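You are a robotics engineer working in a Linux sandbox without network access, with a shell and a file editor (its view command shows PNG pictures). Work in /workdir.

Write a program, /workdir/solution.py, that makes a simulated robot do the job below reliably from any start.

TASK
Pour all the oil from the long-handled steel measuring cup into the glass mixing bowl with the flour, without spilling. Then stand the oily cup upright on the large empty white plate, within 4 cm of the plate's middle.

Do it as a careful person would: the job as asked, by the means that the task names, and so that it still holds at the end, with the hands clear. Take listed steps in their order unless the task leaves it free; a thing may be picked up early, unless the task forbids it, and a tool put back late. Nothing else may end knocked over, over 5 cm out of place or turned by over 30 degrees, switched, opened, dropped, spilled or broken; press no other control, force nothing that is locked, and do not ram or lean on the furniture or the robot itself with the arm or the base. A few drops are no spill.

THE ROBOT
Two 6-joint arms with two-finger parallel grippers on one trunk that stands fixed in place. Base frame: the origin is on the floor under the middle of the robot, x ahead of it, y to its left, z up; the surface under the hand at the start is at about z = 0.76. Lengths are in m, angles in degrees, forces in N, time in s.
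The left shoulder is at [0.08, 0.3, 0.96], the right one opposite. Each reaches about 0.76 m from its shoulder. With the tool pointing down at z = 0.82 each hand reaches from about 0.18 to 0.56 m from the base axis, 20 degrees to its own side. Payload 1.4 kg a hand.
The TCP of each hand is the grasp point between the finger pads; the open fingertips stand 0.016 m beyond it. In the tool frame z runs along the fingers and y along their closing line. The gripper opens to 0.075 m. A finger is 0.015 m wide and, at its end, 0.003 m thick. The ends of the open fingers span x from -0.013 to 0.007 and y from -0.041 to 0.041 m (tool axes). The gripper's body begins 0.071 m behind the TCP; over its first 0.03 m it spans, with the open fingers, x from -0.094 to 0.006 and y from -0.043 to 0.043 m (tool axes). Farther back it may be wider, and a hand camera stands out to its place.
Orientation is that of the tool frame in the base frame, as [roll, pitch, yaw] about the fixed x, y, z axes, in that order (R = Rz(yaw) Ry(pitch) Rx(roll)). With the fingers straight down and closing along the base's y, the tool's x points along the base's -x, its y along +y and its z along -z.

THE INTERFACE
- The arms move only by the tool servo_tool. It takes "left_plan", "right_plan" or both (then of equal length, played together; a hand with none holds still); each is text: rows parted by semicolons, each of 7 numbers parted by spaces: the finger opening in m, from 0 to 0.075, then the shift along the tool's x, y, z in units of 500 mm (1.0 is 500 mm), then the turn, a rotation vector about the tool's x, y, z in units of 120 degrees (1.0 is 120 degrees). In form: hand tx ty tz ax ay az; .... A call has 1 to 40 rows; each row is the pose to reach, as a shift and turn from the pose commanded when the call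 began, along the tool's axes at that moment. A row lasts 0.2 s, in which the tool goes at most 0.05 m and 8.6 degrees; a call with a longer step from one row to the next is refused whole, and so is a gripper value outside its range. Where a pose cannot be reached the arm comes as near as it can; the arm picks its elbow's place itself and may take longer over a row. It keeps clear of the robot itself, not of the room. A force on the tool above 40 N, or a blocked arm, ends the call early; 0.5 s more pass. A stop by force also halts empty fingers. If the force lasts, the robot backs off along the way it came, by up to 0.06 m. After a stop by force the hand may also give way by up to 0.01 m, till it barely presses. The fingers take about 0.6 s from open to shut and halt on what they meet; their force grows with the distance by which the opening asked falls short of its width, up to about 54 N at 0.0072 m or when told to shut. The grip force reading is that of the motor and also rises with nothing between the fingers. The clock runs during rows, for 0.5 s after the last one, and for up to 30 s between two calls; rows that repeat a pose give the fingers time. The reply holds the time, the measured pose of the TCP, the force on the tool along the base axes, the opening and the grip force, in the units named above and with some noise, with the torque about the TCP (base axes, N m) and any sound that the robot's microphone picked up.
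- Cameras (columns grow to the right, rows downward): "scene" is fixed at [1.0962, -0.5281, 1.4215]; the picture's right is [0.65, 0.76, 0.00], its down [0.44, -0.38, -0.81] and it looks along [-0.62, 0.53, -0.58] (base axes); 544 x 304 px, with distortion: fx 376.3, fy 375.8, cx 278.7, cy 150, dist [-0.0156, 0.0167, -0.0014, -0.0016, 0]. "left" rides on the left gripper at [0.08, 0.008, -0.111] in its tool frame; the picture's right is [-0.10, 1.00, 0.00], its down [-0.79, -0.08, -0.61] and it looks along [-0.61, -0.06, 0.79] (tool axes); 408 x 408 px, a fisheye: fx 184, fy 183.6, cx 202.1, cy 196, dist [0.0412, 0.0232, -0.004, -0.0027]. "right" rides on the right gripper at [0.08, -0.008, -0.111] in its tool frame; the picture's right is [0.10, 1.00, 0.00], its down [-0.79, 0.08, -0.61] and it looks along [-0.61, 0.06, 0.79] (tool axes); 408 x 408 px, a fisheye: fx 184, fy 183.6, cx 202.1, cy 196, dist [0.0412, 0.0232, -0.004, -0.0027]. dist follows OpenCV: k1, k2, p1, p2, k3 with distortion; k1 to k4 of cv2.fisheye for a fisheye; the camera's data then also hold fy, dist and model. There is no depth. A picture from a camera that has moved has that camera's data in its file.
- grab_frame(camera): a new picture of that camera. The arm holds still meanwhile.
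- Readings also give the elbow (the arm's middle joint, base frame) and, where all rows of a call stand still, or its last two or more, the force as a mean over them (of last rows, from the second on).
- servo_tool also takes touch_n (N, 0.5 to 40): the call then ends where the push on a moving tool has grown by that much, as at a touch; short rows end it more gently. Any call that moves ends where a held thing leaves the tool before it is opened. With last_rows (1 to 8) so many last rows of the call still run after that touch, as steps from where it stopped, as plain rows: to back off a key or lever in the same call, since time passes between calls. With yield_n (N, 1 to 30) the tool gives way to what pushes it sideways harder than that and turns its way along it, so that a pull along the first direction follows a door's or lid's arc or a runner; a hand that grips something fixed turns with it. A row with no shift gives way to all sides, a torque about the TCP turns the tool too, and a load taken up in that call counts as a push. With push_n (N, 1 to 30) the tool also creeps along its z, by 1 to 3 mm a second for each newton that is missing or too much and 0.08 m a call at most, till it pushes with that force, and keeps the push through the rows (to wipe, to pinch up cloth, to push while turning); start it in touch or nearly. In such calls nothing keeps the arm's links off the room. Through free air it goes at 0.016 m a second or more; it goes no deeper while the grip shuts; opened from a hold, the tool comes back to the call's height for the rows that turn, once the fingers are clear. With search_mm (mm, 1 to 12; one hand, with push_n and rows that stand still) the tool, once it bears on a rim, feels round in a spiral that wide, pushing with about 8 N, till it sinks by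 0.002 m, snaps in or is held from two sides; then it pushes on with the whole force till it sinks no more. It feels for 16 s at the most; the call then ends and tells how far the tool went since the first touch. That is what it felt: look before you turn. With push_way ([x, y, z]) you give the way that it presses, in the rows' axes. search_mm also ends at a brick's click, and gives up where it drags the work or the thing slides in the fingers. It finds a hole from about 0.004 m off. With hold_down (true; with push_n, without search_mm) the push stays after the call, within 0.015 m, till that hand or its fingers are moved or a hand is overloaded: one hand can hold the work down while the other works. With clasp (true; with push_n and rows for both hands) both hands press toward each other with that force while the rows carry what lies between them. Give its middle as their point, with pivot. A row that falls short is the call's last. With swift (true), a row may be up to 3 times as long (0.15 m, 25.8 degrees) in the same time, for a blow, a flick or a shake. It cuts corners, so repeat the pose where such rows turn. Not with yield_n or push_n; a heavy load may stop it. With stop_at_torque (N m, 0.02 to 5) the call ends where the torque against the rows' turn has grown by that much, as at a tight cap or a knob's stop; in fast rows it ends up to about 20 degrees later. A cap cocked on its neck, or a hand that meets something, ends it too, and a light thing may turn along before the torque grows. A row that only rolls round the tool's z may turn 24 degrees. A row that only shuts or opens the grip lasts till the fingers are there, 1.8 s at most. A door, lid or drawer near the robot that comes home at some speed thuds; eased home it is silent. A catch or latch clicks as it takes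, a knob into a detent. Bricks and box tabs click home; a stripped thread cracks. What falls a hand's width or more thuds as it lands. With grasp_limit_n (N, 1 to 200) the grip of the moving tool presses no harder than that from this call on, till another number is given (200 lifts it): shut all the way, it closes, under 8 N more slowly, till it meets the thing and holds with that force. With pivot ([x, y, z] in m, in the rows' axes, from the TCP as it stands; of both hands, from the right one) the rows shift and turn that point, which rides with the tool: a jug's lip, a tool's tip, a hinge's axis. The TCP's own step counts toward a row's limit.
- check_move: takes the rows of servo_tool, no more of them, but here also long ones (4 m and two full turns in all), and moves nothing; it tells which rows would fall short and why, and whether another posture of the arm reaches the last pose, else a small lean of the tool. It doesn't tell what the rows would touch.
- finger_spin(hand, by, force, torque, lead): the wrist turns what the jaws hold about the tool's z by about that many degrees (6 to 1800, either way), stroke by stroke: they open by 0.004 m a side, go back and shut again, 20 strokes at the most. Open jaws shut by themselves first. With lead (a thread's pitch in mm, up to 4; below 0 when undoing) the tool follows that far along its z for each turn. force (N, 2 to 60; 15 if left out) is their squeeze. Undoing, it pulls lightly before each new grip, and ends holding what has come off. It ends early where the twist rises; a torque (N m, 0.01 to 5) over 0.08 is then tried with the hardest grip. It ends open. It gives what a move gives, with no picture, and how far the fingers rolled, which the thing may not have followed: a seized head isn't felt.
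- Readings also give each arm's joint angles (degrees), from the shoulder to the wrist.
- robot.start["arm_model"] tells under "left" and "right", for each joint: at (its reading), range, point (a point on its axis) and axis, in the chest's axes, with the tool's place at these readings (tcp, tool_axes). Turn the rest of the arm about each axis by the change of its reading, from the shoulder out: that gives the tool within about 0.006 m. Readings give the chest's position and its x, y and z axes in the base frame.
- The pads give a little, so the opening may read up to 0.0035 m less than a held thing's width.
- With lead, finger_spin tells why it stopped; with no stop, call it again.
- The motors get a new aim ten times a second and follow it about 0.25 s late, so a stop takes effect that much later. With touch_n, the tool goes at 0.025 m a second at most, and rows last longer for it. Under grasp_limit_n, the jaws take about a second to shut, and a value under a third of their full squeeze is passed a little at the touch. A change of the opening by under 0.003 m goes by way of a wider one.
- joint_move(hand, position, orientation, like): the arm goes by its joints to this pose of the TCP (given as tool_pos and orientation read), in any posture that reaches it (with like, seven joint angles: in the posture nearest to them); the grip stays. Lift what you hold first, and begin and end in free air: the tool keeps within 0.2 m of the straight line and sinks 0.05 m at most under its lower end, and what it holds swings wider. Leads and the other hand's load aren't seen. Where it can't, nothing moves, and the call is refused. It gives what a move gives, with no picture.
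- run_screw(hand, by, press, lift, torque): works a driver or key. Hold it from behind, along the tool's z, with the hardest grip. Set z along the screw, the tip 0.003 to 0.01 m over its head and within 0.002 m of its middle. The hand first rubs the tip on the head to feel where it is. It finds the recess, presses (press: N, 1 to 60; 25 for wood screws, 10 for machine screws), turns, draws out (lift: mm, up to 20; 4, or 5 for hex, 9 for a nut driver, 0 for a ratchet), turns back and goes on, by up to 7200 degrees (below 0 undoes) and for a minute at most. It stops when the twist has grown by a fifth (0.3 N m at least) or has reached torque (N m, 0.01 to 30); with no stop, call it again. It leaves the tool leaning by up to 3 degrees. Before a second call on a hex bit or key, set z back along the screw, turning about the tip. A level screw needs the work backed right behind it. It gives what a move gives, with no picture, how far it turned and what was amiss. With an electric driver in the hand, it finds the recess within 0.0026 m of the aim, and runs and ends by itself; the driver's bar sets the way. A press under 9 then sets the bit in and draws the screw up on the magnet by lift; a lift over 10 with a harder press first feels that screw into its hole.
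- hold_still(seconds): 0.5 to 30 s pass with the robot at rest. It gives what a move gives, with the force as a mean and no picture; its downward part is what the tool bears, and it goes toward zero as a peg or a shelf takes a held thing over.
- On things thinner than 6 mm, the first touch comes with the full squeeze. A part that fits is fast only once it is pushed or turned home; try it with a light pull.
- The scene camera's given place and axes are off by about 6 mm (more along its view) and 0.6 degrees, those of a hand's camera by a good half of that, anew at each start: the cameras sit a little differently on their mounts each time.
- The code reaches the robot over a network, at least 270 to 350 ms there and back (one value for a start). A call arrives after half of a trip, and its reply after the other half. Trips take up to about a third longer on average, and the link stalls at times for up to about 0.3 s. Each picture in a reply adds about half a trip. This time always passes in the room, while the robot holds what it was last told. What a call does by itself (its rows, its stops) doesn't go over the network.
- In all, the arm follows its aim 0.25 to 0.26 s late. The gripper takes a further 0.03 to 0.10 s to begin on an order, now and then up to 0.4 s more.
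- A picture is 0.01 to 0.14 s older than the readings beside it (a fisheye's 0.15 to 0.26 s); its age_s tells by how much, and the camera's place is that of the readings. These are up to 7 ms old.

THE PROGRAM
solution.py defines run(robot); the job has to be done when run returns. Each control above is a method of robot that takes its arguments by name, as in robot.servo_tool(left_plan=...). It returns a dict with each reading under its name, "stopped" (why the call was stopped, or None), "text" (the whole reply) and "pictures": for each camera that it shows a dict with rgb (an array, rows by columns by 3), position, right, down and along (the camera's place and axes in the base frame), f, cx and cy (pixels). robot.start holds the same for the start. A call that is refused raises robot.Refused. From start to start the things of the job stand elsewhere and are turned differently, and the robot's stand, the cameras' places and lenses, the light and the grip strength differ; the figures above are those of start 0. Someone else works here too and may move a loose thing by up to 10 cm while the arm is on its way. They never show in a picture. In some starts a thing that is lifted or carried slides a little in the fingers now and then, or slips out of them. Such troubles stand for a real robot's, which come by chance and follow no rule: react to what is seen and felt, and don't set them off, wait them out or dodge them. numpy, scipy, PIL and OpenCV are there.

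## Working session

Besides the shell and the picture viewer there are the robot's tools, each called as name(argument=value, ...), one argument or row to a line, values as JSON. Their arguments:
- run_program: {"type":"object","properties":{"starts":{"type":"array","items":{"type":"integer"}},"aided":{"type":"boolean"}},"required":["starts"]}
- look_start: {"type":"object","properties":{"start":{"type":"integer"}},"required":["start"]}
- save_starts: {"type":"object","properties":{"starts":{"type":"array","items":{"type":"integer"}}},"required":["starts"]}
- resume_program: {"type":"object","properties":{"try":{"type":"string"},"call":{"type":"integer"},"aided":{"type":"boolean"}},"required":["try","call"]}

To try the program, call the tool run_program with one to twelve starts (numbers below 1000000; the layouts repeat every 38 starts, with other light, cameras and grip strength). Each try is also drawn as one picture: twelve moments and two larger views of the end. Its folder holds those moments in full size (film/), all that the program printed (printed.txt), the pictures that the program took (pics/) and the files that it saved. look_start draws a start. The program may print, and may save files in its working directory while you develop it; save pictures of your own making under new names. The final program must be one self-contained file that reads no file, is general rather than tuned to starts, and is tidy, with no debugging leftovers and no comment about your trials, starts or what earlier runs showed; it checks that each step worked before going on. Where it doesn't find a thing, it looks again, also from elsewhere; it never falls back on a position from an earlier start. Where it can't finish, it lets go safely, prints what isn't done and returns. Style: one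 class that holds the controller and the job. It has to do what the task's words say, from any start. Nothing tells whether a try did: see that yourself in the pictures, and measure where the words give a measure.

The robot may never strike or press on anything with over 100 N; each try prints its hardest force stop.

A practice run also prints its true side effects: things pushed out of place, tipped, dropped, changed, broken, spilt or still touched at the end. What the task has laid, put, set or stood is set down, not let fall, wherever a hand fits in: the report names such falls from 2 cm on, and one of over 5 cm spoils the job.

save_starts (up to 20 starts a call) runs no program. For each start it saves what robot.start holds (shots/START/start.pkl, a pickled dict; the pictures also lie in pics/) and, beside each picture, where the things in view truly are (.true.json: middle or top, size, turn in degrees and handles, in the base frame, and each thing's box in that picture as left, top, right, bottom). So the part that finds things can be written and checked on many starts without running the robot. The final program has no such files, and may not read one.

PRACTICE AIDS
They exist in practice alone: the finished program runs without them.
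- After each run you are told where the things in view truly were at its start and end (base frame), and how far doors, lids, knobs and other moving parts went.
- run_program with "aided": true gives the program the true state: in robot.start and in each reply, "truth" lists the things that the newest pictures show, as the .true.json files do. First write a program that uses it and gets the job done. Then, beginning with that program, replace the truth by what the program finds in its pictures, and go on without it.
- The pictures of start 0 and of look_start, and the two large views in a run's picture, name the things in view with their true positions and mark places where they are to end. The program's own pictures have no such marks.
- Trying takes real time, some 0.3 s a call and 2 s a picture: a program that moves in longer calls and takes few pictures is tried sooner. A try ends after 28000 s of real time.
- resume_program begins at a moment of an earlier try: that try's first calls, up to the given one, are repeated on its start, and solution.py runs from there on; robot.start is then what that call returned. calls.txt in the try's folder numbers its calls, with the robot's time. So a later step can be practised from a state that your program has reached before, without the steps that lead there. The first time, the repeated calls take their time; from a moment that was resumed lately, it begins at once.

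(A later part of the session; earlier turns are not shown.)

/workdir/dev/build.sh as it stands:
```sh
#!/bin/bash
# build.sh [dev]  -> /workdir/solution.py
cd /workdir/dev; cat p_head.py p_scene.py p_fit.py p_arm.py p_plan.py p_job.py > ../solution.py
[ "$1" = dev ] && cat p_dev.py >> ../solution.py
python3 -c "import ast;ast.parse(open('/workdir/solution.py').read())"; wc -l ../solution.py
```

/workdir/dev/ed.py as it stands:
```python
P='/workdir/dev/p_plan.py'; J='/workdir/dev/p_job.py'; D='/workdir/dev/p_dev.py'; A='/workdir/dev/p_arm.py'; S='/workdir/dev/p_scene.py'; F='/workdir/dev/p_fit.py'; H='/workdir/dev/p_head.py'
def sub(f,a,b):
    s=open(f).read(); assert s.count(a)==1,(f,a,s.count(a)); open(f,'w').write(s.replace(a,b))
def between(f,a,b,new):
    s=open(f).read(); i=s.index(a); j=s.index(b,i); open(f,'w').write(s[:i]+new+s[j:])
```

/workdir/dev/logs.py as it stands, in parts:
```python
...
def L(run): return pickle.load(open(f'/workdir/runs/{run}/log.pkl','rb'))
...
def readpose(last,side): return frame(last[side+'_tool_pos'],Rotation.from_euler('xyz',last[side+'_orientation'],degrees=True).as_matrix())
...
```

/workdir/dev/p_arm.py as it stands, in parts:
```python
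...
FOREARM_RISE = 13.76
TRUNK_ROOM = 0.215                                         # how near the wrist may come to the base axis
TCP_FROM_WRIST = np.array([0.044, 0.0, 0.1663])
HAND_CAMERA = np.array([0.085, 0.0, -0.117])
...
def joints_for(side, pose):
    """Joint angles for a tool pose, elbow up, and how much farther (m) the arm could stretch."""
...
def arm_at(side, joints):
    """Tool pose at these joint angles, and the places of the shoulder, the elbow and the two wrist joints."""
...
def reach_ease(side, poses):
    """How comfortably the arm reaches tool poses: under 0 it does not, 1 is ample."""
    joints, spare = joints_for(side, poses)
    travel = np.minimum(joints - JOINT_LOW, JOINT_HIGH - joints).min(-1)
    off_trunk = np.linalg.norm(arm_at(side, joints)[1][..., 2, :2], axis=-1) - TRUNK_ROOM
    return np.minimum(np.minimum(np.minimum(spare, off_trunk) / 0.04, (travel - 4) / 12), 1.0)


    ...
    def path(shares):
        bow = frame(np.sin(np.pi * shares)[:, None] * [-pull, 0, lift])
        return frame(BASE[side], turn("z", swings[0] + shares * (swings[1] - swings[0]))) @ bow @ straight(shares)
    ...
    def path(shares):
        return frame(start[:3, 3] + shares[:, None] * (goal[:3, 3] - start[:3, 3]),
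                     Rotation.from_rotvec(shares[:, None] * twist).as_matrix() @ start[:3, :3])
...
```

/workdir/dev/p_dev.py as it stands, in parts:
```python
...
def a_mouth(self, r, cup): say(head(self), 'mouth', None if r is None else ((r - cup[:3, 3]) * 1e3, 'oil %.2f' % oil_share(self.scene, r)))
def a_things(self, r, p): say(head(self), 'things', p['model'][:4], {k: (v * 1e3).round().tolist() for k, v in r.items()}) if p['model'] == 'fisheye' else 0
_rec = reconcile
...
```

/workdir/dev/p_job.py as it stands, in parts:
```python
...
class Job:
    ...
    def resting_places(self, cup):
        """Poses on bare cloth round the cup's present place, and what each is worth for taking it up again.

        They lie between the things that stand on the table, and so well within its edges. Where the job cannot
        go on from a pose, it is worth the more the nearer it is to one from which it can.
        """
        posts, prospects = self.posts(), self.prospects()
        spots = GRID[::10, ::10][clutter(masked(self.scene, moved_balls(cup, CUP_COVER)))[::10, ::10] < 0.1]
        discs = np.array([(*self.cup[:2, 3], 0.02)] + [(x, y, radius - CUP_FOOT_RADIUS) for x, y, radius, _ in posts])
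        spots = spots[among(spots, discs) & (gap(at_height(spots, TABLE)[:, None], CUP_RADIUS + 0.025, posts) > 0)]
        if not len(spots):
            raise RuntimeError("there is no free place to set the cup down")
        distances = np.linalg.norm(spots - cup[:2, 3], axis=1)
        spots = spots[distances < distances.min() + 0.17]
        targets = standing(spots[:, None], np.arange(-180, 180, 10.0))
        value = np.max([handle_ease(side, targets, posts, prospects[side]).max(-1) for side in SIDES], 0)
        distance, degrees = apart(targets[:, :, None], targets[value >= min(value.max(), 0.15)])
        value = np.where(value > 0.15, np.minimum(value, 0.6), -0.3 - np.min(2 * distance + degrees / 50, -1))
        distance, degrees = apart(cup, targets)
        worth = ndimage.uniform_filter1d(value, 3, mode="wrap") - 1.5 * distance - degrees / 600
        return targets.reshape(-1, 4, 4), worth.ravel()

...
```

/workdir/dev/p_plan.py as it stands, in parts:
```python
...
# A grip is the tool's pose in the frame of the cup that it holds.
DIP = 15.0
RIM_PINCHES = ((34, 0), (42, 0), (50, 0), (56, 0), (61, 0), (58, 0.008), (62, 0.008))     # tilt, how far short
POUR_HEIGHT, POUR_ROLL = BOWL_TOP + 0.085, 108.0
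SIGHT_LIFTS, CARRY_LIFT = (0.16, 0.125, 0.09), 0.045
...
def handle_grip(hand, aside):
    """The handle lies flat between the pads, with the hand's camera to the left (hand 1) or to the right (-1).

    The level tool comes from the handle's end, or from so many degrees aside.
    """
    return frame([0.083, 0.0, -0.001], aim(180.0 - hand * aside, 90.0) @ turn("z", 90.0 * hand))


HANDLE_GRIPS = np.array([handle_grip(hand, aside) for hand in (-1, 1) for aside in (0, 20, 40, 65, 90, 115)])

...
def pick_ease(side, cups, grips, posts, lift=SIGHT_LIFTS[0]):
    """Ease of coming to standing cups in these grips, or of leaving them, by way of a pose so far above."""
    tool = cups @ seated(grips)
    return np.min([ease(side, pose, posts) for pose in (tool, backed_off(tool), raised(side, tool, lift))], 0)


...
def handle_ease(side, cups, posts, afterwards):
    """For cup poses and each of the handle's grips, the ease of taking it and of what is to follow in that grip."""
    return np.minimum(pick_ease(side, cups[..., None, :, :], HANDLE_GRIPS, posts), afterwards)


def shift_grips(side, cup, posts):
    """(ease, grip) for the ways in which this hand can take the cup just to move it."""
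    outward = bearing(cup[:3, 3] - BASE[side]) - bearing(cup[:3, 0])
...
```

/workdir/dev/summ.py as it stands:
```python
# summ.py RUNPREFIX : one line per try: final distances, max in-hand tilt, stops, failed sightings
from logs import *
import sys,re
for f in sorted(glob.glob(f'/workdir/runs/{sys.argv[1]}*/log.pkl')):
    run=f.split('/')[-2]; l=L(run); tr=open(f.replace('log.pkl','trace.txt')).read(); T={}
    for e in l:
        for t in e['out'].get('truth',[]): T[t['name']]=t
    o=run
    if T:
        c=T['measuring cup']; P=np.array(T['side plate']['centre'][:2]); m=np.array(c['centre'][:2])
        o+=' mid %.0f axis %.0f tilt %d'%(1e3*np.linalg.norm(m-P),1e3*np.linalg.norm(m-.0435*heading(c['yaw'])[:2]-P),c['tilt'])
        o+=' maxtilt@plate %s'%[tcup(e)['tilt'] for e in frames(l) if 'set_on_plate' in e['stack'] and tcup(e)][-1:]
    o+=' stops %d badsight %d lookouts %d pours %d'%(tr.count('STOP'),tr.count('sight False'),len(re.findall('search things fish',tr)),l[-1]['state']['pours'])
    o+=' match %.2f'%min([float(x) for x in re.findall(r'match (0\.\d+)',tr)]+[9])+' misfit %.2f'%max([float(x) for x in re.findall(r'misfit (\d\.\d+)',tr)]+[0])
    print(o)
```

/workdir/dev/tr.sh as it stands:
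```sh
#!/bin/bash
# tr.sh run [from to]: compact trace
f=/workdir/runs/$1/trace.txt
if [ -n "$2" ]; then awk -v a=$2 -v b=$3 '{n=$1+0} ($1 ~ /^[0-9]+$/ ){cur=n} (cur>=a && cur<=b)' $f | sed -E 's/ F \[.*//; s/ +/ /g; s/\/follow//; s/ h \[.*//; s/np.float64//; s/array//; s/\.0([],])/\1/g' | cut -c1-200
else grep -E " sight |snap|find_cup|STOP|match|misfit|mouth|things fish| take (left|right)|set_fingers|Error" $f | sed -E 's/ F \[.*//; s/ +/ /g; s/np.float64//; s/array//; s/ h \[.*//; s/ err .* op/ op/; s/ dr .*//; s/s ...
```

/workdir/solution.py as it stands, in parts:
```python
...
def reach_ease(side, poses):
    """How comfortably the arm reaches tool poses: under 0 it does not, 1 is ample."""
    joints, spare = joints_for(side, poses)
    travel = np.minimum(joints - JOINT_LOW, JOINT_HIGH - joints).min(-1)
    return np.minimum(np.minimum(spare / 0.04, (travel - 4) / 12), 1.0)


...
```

```bash
cd /workdir/dev; python3 - <<'E'
from ed import *
sub(A,'''    off_trunk = np.linalg.norm(arm_at(side, joints)[1][..., 2, :2], axis=-1) - TRUNK_ROOM
    return np.minimum(np.minimum(np.minimum(spare, off_trunk) / 0.04, (travel - 4) / 12), 1.0)''','''    return np.minimum(np.minimum(spare / 0.04, (travel - 4) / 12), 1.0)''')
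between(A,'TRUNK_ROOM','TCP_FROM_WRIST =','')
sub(P,'''HANDLE_GRIPS = np.array([handle_grip(hand, aside) for hand in (-1, 1) for aside in (0, 20, 40, 65, 90, 115)])''','''HANDLE_GRIPS = np.array([handle_grip(hand, aside) for hand in (-1, 1) for aside in ASIDES])''')
sub(P,'DIP = 15.0\n','DIP = 15.0\nASIDES = (0, 20, 40, 65, 90, 115)\n')
sub(P,'''the ease of taking it and of what is to follow in that grip."""
    return np.minimum(pick_ease(side, cups[..., None, :, :], HANDLE_GRIPS, posts), afterwards)''','''the ease of taking it and of what is to follow in that grip.

    Grips along the handle hold more of it, and so count for more.
    """
    values = np.minimum(pick_ease(side, cups[..., None, :, :], HANDLE_GRIPS, posts), np.minimum(afterwards, 0.7))
    return values * (1 - np.tile(ASIDES, 2) / 400)''')
sub(J,'np.where(value > 0.15, np.minimum(value, 0.6), -0.3','np.where(value > 0.15, value, -0.3')
E
(NOISE=1 python3 t_plan.py $(seq 0 18) > /tmp/a.txt &  NOISE=1 python3 t_plan.py $(seq 19 37) > /tmp/b.txt; wait); cat /tmp/a.txt /tmp/b.txt | grep -v "^[0-9]* | l R[2]*0 az [-0-9]* t0.[5-9]. p0.[6-9]. s[01].[06-9]"; for k in 1 2; do (SEED=$k NOISE=1 python3 t_plan.py 0 5 12 18 23 35 > /tmp/$k.txt &) ; done; sleep 100; cat /tmp/1.txt /tmp/2.txt
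```

```text
0 | l rim58 az -43 t0.13 by [-16.1   2.7] yaw 16>80 put 0.31 | l rim34 az -97 t1.00 by [-2.2  2.5] yaw 71>120 put 1.00 | r R90 az 30 t0.81 p0.71 s0.93 25s
1 | l L0 az -1 t0.75 p0.80 s1.00 3s
5 | r rim62 az -5 t0.15 by [-16.6   1.8] yaw 57>150 put 0.08 | r R65 az 32 t0.73 p0.71 s1.00 15s
7 | l L0 az -45 t0.54 p0.70 s1.00 2s
9 | l L0 az -45 t0.54 p0.70 s1.00 2s
10 | l R0 az -42 t0.36 p0.80 s1.00 2s
11 | l R115 az -22 t0.81 p0.30 s1.00 2s
12 | l R115 az -31 t0.19 p0.41 s1.00 2s
15 | l L0 az -50 t0.81 p0.71 s1.00 3s
18 | l rim56 az -26 t0.28 by [-3.6 -0.9] yaw 44>60 put 0.63 | l rim50 az -38 t0.69 by [-2.  -4.7] yaw 54>60 put 0.75 | l rim56 az -62 t0.61 by [-5.4  5.2] yaw 67>120 put 0.60 | r R90 az 31 t0.28 p0.35 s-0.69 26s
23 | l rim56 az -62 t0.50 by [-1.4 -5.2] yaw 44>70 put 0.73 | l R115 az 5 t0.81 p0.60 s1.00 17s
25 | l L0 az -54 t0.81 p0.67 s1.00 3s
27 | l L0 az -45 t0.54 p0.74 s1.00 3s
28 | l R115 az -19 t0.81 p0.28 s1.00 3s
32 | l R115 az -28 t0.81 p0.51 s1.00 2s
33 | r rim42 az -29 t0.76 by [-5.7  5.7] yaw 33>120 put 0.77 | r R90 az 30 t0.30 p0.80 s1.00 11s
34 | l rim50 az -77 t0.57 by [-5.5 11.7] yaw -33>80 put 0.55 | l R40 az -59 t0.81 p0.80 s1.00 20s
35 | l rim50 az -64 t0.70 by [-15.4   6.6] yaw 37>120 put 1.00 | l R0 az -51 t0.81 p0.80 s1.00 13s
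36 | l R40 az -20 t0.81 p0.80 s1.00 2s
37 | l rim58 az 3 t0.32 by [-4.1  2. ] yaw -145>170 put 0.66 | l R0 az -3 t0.81 p0.80 s1.00 13s
0 | l rim58 az -43 t0.13 by [-16.1   2.7] yaw 16>70 put 0.49 | l rim34 az -97 t1.00 by [-2.5  2.2] yaw 67>120 put 1.00 | l R20 az -48 t0.76 p0.77 s1.00 23s
5 | r rim62 az -5 t0.15 by [-11.6  -0.7] yaw 57>140 put 0.15 | l R40 az 2 t0.70 p0.79 s1.00 13s
12 | l R115 az -31 t0.19 p0.56 s1.00 2s
18 | l rim56 az -26 t0.28 by [-3.6  1.6] yaw 44>70 put 0.64 | l rim50 az -35 t0.66 by [-17.3  -0.4] yaw 71>130 put 0.80 | l R0 az -46 t0.81 p0.80 s1.00 18s
23 | l rim56 az -62 t0.50 by [-1.4 -5.2] yaw 44>70 put 0.73 | l R115 az 7 t0.81 p0.61 s1.00 12s
35 | l rim50 az -64 t0.70 by [-2.9 -5.9] yaw 37>60 put 0.75 | l R115 az -9 t0.81 p0.40 s1.00 13s
0 | l rim58 az -43 t0.13 by [-16.1   2.7] yaw 16>70 put 0.66 | l rim34 az -97 t0.94 by [-5.5  0.2] yaw 69>110 put 1.00 | r R90 az 23 t0.81 p0.60 s0.60 22s
5 | r rim62 az -5 t0.15 by [-9.1 -0.7] yaw 57>130 put 0.15 | r R90 az 33 t0.27 p0.68 s0.80 12s
12 | l R115 az -31 t0.19 p0.26 s1.00 3s
18 | l rim56 az -26 t0.28 by [-3.6  1.6] yaw 44>70 put 0.69 | l rim50 az -55 t0.34 by [-10.2  -2.4] yaw 67>120 put 0.70 | r R90 az 29 t0.57 p0.31 s-0.69 21s
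23 | l rim56 az -62 t0.50 by [-16.4   4.8] yaw 44>120 put 0.75 | l R0 az -53 t0.81 p0.80 s1.00 12s
35 | l rim50 az -64 t0.70 by [-15.4   6.6] yaw 37>120 put 1.00 | l R20 az -43 t0.37 p0.86 s1.00 14s
```

```bash
cd /workdir; dev/build.sh dev
```

```text
1219 ../solution.py
```

run_program(
  starts=[1,5,18,12,10,7],
  aided=true,
)

```text
start 1: the program ran to its end; ended at 66 s after 32 calls; force stops 0; side effects: measuring cup is still touched; picture: runs/018_start1/film.png
truly, at the start (base frame, m): measuring cup middle [0.469, -0.012, 0.786], turned 179.0 degrees; glass mixing bowl middle [0.733, 0.075, 0.805], turned -90.0 degrees; side plate middle [0.4, -0.208, 0.77], turned -106.0 degrees; whisk middle [0.594, 0.262, 0.779], turned -11.0 degrees; mug middle [0.32, 0.482, 0.804], turned -90.0 degrees; striped place mat middle [0.595, 0.263, 0.761], turned -90.0 degrees; measuring spoon middle [0.596, 0.197, 0.771], turned 131.0 degrees; egg middle [0.605, 0.121, 0.783], turned -86.0 degrees; baking powder packet middle [0.668, 0.428, 0.771], turned -89.0 degrees; plate middle [0.709, -0.117, 0.776], turned -90.0 degrees; tub lid middle [0.737, 0.488, 0.816], turned -90.0 degrees; margarine tub middle [0.737, 0.488, 0.788], turned -90.0 degrees; cereal bowl middle [0.32, 0.7, 0.794], turned -90.0 degrees
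truly, at the end (base frame, m): measuring cup middle [0.694, 0.109, 0.922], turned 122.0 degrees; glass mixing bowl middle [0.733, 0.075, 0.805], turned -90.0 degrees; side plate middle [0.4, -0.208, 0.77], turned -106.0 degrees; egg middle [0.605, 0.121, 0.783], turned -86.0 degrees; measuring spoon middle [0.596, 0.197, 0.771], turned 131.0 degrees; striped place mat middle [0.595, 0.263, 0.761], turned -90.0 degrees; whisk middle [0.594, 0.262, 0.779], turned -11.0 degrees; bottle cap middle [0.852, -0.038, 0.97], turned -90.0 degrees; oil bottle middle [0.852, -0.039, 0.868], turned -90.0 degrees; plate middle [0.709, -0.117, 0.776], turned -90.0 degrees; striped place mat middle [0.93, 0.216, 0.761], turned -90.0 degrees; baking powder packet middle [0.668, 0.428, 0.771], turned -89.0 degrees; saucer middle [0.889, 0.353, 0.775], turned -90.0 degrees; fried meat patty middle [0.89, 0.353, 0.773], turned 15.0 degrees; tub lid middle [0.737, 0.488, 0.816], turned -90.0 degrees; food cover middle [0.985, 0.332, 0.84], turned -97.0 degrees
take left L0 az -2 tilt 90; olution.py", line 1051, in pour
    if lift and not self.has_stayed("bowl"):
                    ~~~~~~~~~~~~~~~^^^^^^^^
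  File "solution.py", line 1181, in g
    try: r = f(self, *a, **k)
             ~^^^^^^^^^^^^^^^
  File "solution.py", line 881, in has_stayed
    glimpses = [self.find_things(picture, 0.5).get(name, np.inf) for picture in (self.scene, self.look(self.side))]
                ~~~~~~~~~~~~~~~~^^^^^^^^^^^^^^
  File "solution.py", line 1183, in g
    if after: after(self, r, *a)
              ~~~~~^^^^^^^^^^^^^
TypeError: a_things() takes 3 positional arguments but 4 were given

start 5: the program ran to its end; ended at 258 s after 115 calls; force stops 0; side effects: none; picture: runs/018_start5/film.png
truly, at the start (base frame, m): measuring cup middle [0.74, 0.043, 0.786], turned 57.0 degrees; glass mixing bowl middle [0.596, -0.289, 0.805], turned 135.0 degrees; side plate middle [0.599, 0.183, 0.77], turned -140.0 degrees; oil bottle middle [0.431, -0.293, 0.868], turned 135.0 degrees; bottle cap middle [0.431, -0.293, 0.97], turned 135.0 degrees; plate middle [0.476, -0.135, 0.776], turned 135.0 degrees; striped place mat middle [0.294, -0.24, 0.761], turned -137.0 degrees; egg middle [0.719, -0.23, 0.783], turned 139.0 degrees; striped place mat middle [0.556, -0.527, 0.761], turned 135.0 degrees; measuring spoon middle [0.778, -0.278, 0.771], turned -4.0 degrees; striped place mat middle [0.826, -0.325, 0.761], turned 135.0 degrees; fried meat patty middle [0.681, -0.596, 0.773], turned -120.0 degrees; saucer middle [0.681, -0.595, 0.775], turned 135.0 degrees; food cover middle [0.599, -0.648, 0.84], turned 128.0 degrees; whisk middle [0.826, -0.323, 0.779], turned -146.0 degrees
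truly, at the end (base frame, m): measuring cup middle [0.58, 0.193, 0.792], turned 154.0 degrees; glass mixing bowl middle [0.596, -0.288, 0.805], turned 135.0 degrees; side plate middle [0.599, 0.183, 0.77], turned -140.0 degrees; bottle cap middle [0.431, -0.293, 0.97], turned 135.0 degrees; oil bottle middle [0.431, -0.293, 0.868], turned 135.0 degrees; striped place mat middle [0.294, -0.24, 0.761], turned -137.0 degrees; striped place mat middle [0.556, -0.527, 0.761], turned 135.0 degrees; food cover middle [0.599, -0.648, 0.84], turned 128.0 degrees; plate middle [0.476, -0.135, 0.776], turned 135.0 degrees; striped place mat middle [0.338, -0.713, 0.761], turned 135.0 degrees
take right rim az 6 tilt 62; take right R65 az 29 tilt 90; The cup stands on the plate; its oil is in the bowl.

start 18: the program ran to its end; ended at 334 s after 148 calls; force stops 0; side effects: none; picture: runs/018_start18/film.png
truly, at the start (base frame, m): measuring cup middle [0.767, 0.139, 0.786], turned 44.0 degrees; glass mixing bowl middle [0.631, -0.183, 0.805], turned 135.0 degrees; side plate middle [0.614, 0.27, 0.77], turned -35.0 degrees; oil bottle middle [0.466, -0.187, 0.868], turned 135.0 degrees; bottle cap middle [0.466, -0.187, 0.97], turned 135.0 degrees; striped place mat middle [0.33, -0.134, 0.761], turned -137.0 degrees; striped place mat middle [0.591, -0.421, 0.761], turned 135.0 degrees; plate middle [0.512, -0.029, 0.776], turned 135.0 degrees; striped place mat middle [0.374, -0.607, 0.761], turned 135.0 degrees; food cover middle [0.634, -0.542, 0.84], turned 128.0 degrees; saucer middle [0.717, -0.489, 0.775], turned 135.0 degrees; egg middle [0.754, -0.124, 0.783], turned 139.0 degrees; measuring spoon middle [0.814, -0.172, 0.771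], turned -4.0 degrees
truly, at the end (base frame, m): measuring cup middle [0.617, 0.291, 0.792], turned 68.0 degrees; glass mixing bowl middle [0.631, -0.182, 0.805], turned 135.0 degrees; side plate middle [0.614, 0.27, 0.77], turned -35.0 degrees; bottle cap middle [0.466, -0.187, 0.97], turned 135.0 degrees; oil bottle middle [0.466, -0.187, 0.868], turned 135.0 degrees; striped place mat middle [0.374, -0.607, 0.761], turned 135.0 degrees; striped place mat middle [0.591, -0.421, 0.761], turned 135.0 degrees; food cover middle [0.634, -0.542, 0.84], turned 128.0 degrees; striped place mat middle [0.33, -0.134, 0.761], turned -137.0 degrees
take left rim az -26 tilt 56; take left rim az -45 tilt 50; take left R115 az -12 tilt 90; The cup stands on the plate; its oil is in the bowl.

start 12: the program ran to its end; ended at 166 s after 69 calls; force stops 0; side effects: none; picture: runs/018_start12/film.png
truly, at the start (base frame, m): measuring cup middle [0.632, 0.056, 0.786], turned 34.0 degrees; glass mixing bowl middle [0.596, -0.218, 0.805], turned 135.0 degrees; side plate middle [0.723, 0.261, 0.77], turned -46.0 degrees; oil bottle middle [0.431, -0.222, 0.868], turned 135.0 degrees; bottle cap middle [0.431, -0.222, 0.97], turned 135.0 degrees; striped place mat middle [0.556, -0.456, 0.761], turned 135.0 degrees; plate middle [0.476, -0.065, 0.776], turned 135.0 degrees; striped place mat middle [0.294, -0.17, 0.761], turned -137.0 degrees; egg middle [0.719, -0.16, 0.783], turned 139.0 degrees; food cover middle [0.599, -0.577, 0.84], turned 128.0 degrees; measuring spoon middle [0.778, -0.207, 0.771], turned -4.0 degrees; fried meat patty middle [0.681, -0.525, 0.773], turned -120.0 degrees; saucer middle [0.681, -0.524, 0.775], turned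 135.0 degrees; striped place mat middle [0.826, -0.254, 0.761], turned 135.0 degrees; whisk middle [0.826, -0.252, 0.779], turned -146.0 degrees; striped place mat middle [0.338, -0.643, 0.761], turned 135.0 degrees
truly, at the end (base frame, m): measuring cup middle [0.729, 0.276, 0.792], turned 74.0 degrees; glass mixing bowl middle [0.596, -0.217, 0.805], turned 135.0 degrees; side plate middle [0.723, 0.261, 0.77], turned -46.0 degrees; bottle cap middle [0.431, -0.222, 0.97], turned 135.0 degrees; oil bottle middle [0.431, -0.222, 0.868], turned 135.0 degrees; striped place mat middle [0.338, -0.643, 0.761], turned 135.0 degrees; striped place mat middle [0.556, -0.457, 0.761], turned 135.0 degrees; striped place mat middle [0.294, -0.17, 0.761], turned -137.0 degrees; food cover middle [0.599, -0.577, 0.84], turned 128.0 degrees
take left R115 az -27 tilt 90; The cup stands on the plate; its oil is in the bowl.

start 10: the program ran to its end; ended at 173 s after 71 calls; force stops 0; side effects: none; picture: runs/018_start10/film.png
truly, at the start (base frame, m): measuring cup middle [0.55, 0.054, 0.786], turned 138.0 degrees; glass mixing bowl middle [0.596, -0.289, 0.805], turned 135.0 degrees; side plate middle [0.684, 0.21, 0.77], turned 159.0 degrees; oil bottle middle [0.431, -0.293, 0.868], turned 135.0 degrees; bottle cap middle [0.431, -0.293, 0.97], turned 135.0 degrees; plate middle [0.476, -0.135, 0.776], turned 135.0 degrees; striped place mat middle [0.294, -0.24, 0.761], turned -137.0 degrees; egg middle [0.719, -0.23, 0.783], turned 139.0 degrees; striped place mat middle [0.556, -0.527, 0.761], turned 135.0 degrees; measuring spoon middle [0.778, -0.278, 0.771], turned -4.0 degrees; striped place mat middle [0.826, -0.325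, 0.761], turned 135.0 degrees; fried meat patty middle [0.681, -0.596, 0.773], turned -120.0 degrees; saucer middle [0.681, -0.595, 0.775], turned 135.0 degrees; food cover middle [0.599, -0.648, 0.84], turned 128.0 degrees; whisk middle [0.826, -0.323, 0.779], turned -146.0 degrees
truly, at the end (base frame, m): measuring cup middle [0.545, 0.063, 0.786], turned 150.0 degrees; glass mixing bowl middle [0.596, -0.288, 0.805], turned 135.0 degrees; side plate middle [0.684, 0.21, 0.77], turned 159.0 degrees; bottle cap middle [0.431, -0.293, 0.97], turned 135.0 degrees; oil bottle middle [0.431, -0.293, 0.868], turned 135.0 degrees; striped place mat middle [0.294, -0.24, 0.761], turned -137.0 degrees; striped place mat middle [0.556, -0.527, 0.761], turned 135.0 degrees; striped place mat middle [0.338, -0.713, 0.761], turned 135.0 degrees; food cover middle [0.599, -0.648, 0.84], turned 128.0 degrees
take right R40 az -2 tilt 90; Not done: the oil is poured, but the cup does not stand in the middle of the plate (row 1 steps farther than a row can; nothing moved).

start 7: the program ran to its end; ended at 153 s after 66 calls; force stops 0; side effects: none; picture: runs/018_start7/film.png
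truly, at the start (base frame, m): measuring cup middle [0.606, 0.03, 0.786], turned 135.0 degrees; glass mixing bowl middle [0.596, -0.218, 0.805], turned 135.0 degrees; side plate middle [0.658, 0.225, 0.77], turned 134.0 degrees; oil bottle middle [0.431, -0.222, 0.868], turned 135.0 degrees; bottle cap middle [0.431, -0.222, 0.97], turned 135.0 degrees; striped place mat middle [0.556, -0.456, 0.761], turned 135.0 degrees; plate middle [0.476, -0.065, 0.776], turned 135.0 degrees; striped place mat middle [0.294, -0.17, 0.761], turned -137.0 degrees; egg middle [0.719, -0.16, 0.783], turned 139.0 degrees; food cover middle [0.599, -0.577, 0.84], turned 128.0 degrees; measuring spoon middle [0.778, -0.207, 0.771], turned -4.0 degrees; fried meat patty middle [0.681, -0.525, 0.773], turned -120.0 degrees; saucer middle [0.681, -0.524, 0.775], turned 135.0 degrees; striped place mat middle [0.826, -0.254, 0.761], turned 135.0 degrees; whisk middle [0.826, -0.252, 0.779], turned -146.0 degrees; striped place mat middle [0.338, -0.643, 0.761], turned 135.0 degrees
truly, at the end (base frame, m): measuring cup middle [0.641, 0.221, 0.792], turned -166.0 degrees; glass mixing bowl middle [0.596, -0.217, 0.805], turned 135.0 degrees; side plate middle [0.658, 0.225, 0.77], turned 135.0 degrees; bottle cap middle [0.431, -0.222, 0.97], turned 135.0 degrees; oil bottle middle [0.431, -0.222, 0.868], turned 135.0 degrees; striped place mat middle [0.338, -0.643, 0.761], turned 135.0 degrees; striped place mat middle [0.556, -0.457, 0.761], turned 135.0 degrees; food cover middle [0.599, -0.577, 0.84], turned 128.0 degrees; striped place mat middle [0.294, -0.17, 0.761], turned -137.0 degrees
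take left L0 az -45 tilt 90; The cup stands on the plate; its oil is in the bowl.
```

```bash
cd /workdir; sed -i 's/def a_things(self, r, p):/def a_things(self, r, p, *a):/' dev/p_dev.py; python3 dev/summ.py 018; dev/tr.sh 018_start10 15 60 | grep -v "match" | cut -c1-190; python3 - <<'E'
import sys; sys.path.insert(0,'dev')
from logs import *
l=L('018_start10')
for e in l[1:]:
    t=e['out'].get('text','')
    ex=[x for x in t.split('\n') if not x.startswith(('time_s','left_','right_','chest','left joints','right joints'))]
    if ex and e['call']=='servo_tool': print(e['n'],ex,joints_for('right',readpose(e['last'],'right'))[0])
E
```

```text
018_start1 mid 432 axis 423 tilt 5 maxtilt@plate [] stops 0 badsight 0 lookouts 0 pours 0 match 0.80 misfit 0.78
018_start10 mid 202 axis 197 tilt 0 maxtilt@plate [1] stops 0 badsight 0 lookouts 0 pours 1 match 0.80 misfit 0.29
018_start12 mid 16 axis 27 tilt 0 maxtilt@plate [16] stops 0 badsight 0 lookouts 0 pours 1 match 0.69 misfit 0.74
018_start18 mid 21 axis 23 tilt 0 maxtilt@plate [14] stops 0 badsight 0 lookouts 0 pours 1 match 0.65 misfit 0.56
018_start5 mid 21 axis 22 tilt 0 maxtilt@plate [16] stops 0 badsight 0 lookouts 0 pours 1 match 0.70 misfit 0.58
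018_start7 mid 17 axis 26 tilt 0 maxtilt@plate [16] stops 0 badsight 0 lookouts 0 pours 1 match 0.68 misfit 0.92
 15 t36 take sight True cup [582.6 23.9 812. ] 136.3 offsets [ 0.3 0.2 0. -0.5 0.8 1.8] shift [5.5 2.5 0. ] TRUE [550. 54. 786.] yaw 138.0 tilt 0
 16 t41 take/go r 13 pos [446.1 86.1 842.3] err [-0.2 1.7 -0.8] [ 0.4 0.4 -0.2] op 40.0/0 dr [ 0.3 -0.2 -0.2]
 17 t43 take/go r 6 pos [448.3 84.7 813. ] err [ 0.4 -1.3 -0. ] [-0.4 -0.2 -0.1] op 40.0/0 dr [ 0.2 -0.3 0.2]
 18 t47 take/go r 15 pos [520.9 81.8 812.8] err [-1.9 0.6 -0.3] [-0.2 -0. -0.2] op 40.0/0 dr [ 0.2 -0.2 -0. ]
 19 t50 take/set_fingers r 12 pos [537.5 80.8 831. ] err [-0.3 0.6 -3.7] [-0.3 0.4 0.8] op 2.3/11 dr [ 0.1 -0.6 0.3]
 20 t55 take/go r 19 pos [519.8 75.9 849.7] err [ 1.2 -2.1 -6.3] [-0.1 1. -0.2] op 2.3/12 low 849.2 dr [ 0. -0.6 -0.9]
 22 t55 snap believed [547.8 48.5 824.3] 136 tilt 1 TRUE [547. 46. 828.] yaw 137.0 tilt 1
 23 t55 survey {'plate': [685, 211], 'bowl': [604, -287], 'dish': [478, -135], 'bottle': [431, -296]} missing set() TRUE [547. 46. 828.] yaw 137.0 tilt 1
 24 t64 pour/travel r 27 pos [ 605.3 -183.8 949.3] err [-0.5 -1.5 -4.7] [-0.3 0.3 -0.2] op 2.3/12 low 950.4 dr [-0.4 -0.7 -0.6]
 26 t64 pour snap believed [ 612.8 -222.7 924.5] 101 tilt 0 TRUE [ 611. -223. 929.] yaw 103.0 tilt 1
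 27 t64 pour/has_stayed survey {'plate': [685, 211], 'bowl': [611, -282], 'dish': [479, -135], 'bottle': [431, -296]} missing set() TRUE [ 611. -224. 929.] yaw 103.0 tilt 1
 28 t68 pour/travel r 3 pos [ 612.2 -176.5 936.7] err [0.1 1. 2.7] [ 0.6 -0.6 -0.1] op 2.3/11 low 936.5 dr [-0.2 -0.5 -0.8]
 30 t68 pour snap believed [ 620.6 -214.9 911.4] 102 tilt 1 TRUE [ 619. -219. 916.] yaw 103.0 tilt 2
 31 t72 pour r 9 pos [ 612.2 -178.9 944.5] err [ 1.2 0. -4.5] [-0.7 0.8 -0.1] op 2.3/12 low 923.9 dr [-0.8 -0.1 -1. ]
 32 t75 pour r 10 pos [ 606.3 -182.4 961.5] err [-1. 1.2 -1.3] [-0.3 0.5 0.1] op 2.3/11 low 923.3 dr [-0.8 -0.2 -1.3]
 33 t79 pour r 16 pos [ 600.7 -193.7 976.8] err [ 0.5 -1. 0.8] [-0.2 -0.2 0.1] op 2.3/11 low 928.3 dr [-0.8 -0.2 -0.8]
 34 t83 pour r 15 pos [ 590.8 -203.8 987.2] err [-0.1 0.7 2.3] [ 0.1 -0.2 -0.2] op 2.4/11 low 938.9 dr [-0.7 -0. -0.9]
 35 t87 pour r 15 pos [ 580.6 -217.2 991.3] err [0.3 0.8 3. ] [ 0.3 -0.4 0.2] op 2.4/10 low 954.7 dr [-0.5 0. -0.9]
 36 t90 pour r 15 pos [ 569. -232.3 988.5] err [-0.5 -0.7 2.5] [-0.4 -0. 0.1] op 2.4/10 low 972.2 dr [-0.3 -0.1 -0.6]
 38 t100 pour r 15 pos [ 588.3 -207.5 982.6] err [-1.6 -1.7 -2.9] [-0.1 0.6 0. ] op 2.4/11 low 934.2 dr [-0.1 -0.6 -1. ]
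 39 t103 pour r 15 pos [ 605.5 -184.9 968.1] err [-0.7 0.1 2.6] [ 0.7 -0.8 -0. ] op 2.4/10 low 926.4 dr [ 0.2 -0.8 -0.7]
 40 t107 pour r 15 pos [ 612.9 -176.8 935.3] err [0.8 0.7 1.3] [ 0.1 -0.4 0. ] op 2.4/11 low 935.9 dr [ 0. -0.5 -0.4]
 41 t109 pour/go r 3 pos [ 611.1 -178.2 950.1] err [-0.1 -0.4 -3.9] [ 0. -0.1 0. ] op 2.4/10 low 951.1 dr [-0.3 -0.5 -0. ]
 43 t109 snap believed [ 619.2 -216.8 925.1] 102 tilt 0 TRUE [ 618. -221. 930.] yaw 103.0 tilt 1
 44 t109 survey {'plate': [685, 211], 'bowl': [610, -280], 'dish': [480, -135], 'bottle': [431, -296]} missing set() TRUE [ 618. -221. 930.] yaw 103.0 tilt 1
 45 t118 set_on_plate/travel r 32 pos [619. 185.1 875.4] err [-0.6 0.7 -1.6] [-0.5 0.7 -0.3] op 2.3/10 low 874.7 dr [-0. -0.7 -0.7]
 47 t118 set_on_plate snap believed [656. 197.7 849.9] -161 tilt 1 TRUE [640. 184. 854.] yaw -156.0 tilt 1
 48 t118 set_on_plate/has_stayed survey {'plate': [685, 211], 'bowl': [605, -284], 'dish': [478, -135], 'bottle': [431, -296]} missing set() TRUE [640. 184. 854.] yaw -156.0 tilt 1
 48 t118 set_on_plate/check_oil mouth (([-17.8, -11.1, 0. ]), 'oil 0.00')
 48 t118 set_on_plate mouth (([-17.8, -11.1, 0. ]), 'oil 0.00')
 49 t125 set_on_plate/lower/go r 17 pos [639.1 204. 838.4] err [-11.7 -9.5 -27.3] [-2.1 1.7 0.3] op 2.4/10 low 811.5 dr [ 0.4 -0.5 0.4]
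 50 t133 set_down/travel r 31 pos [518.4 78.2 851.2] err [-0.3 0.2 -4.8] [-0.8 0.8 0.1] op 2.3/10 low 851.5 dr [ 0.3 -0.5 -0.6]
 52 t133 set_down snap believed [546.6 50.6 826.2] 136 tilt 1 TRUE [538. 55. 830.] yaw 150.0 tilt 0
 53 t138 set_down/lower/go r 17 pos [536.3 78.3 850.6] err [-0.4 -1. -9.1] [-0.5 0.4 0.5] op 2.3/10 low 827.8 dr [-0.3 -0.8 0.1]
 54 t140 set_down/lower/go/settle r 3 pos [536.8 80.9 857.1] err [ 0.2 1.7 -2.7] [-0.2 0.4 0.1] op 2.3/9 low 833.9 dr [-0.7 -0.2 -0.7]
 55 t141 set_down/lower r 3 pos [539.2 81.3 859.4] err [1.4 1.1 7.7] [ 0.5 -0.6 0.1] op 2.3/10 low 836.9 dr [-0.2 -0.3 -0.3]
 56 t143 set_down/lower r 3 pos [537.1 80.7 853.6] err [-0.8 0.5 -1.1] [ 0.2 0.1 -0.1] op 2.3/10 low 830.5 dr [-0.3 -0.1 -0.6]
 57 t144 set_down/lower r 3 pos [538.5 79.4 850. ] err [ 0.6 -0.8 1.7] [-0. 0. -0.2] op 2.3/9 low 827.2 dr [-0.1 -0.1 -0.9]
 58 t146 set_down/lower r 3 pos [537.5 81. 845.7] err [-0.4 0.8 0.7] [-0.1 -0.1 0.1] op 2.3/10 low 823.2 dr [-0.1 -0.1 -0.8]
 59 t147 set_down/lower r 3 pos [539. 80.4 842.1] err [1.1 0.2 1.1] [ 0.7 -0.2 0.1] op 2.3/10 low 818.9 dr [-0. -0.2 -0.4]
 60 t149 set_down/lower r 3 pos [537.1 80.8 837.4] err [-0.8 0.6 0.7] [-0.2 0. 0.3] op 2.3/10 low 814.9 dr [ 0.1 -0.4 -0.3]
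```

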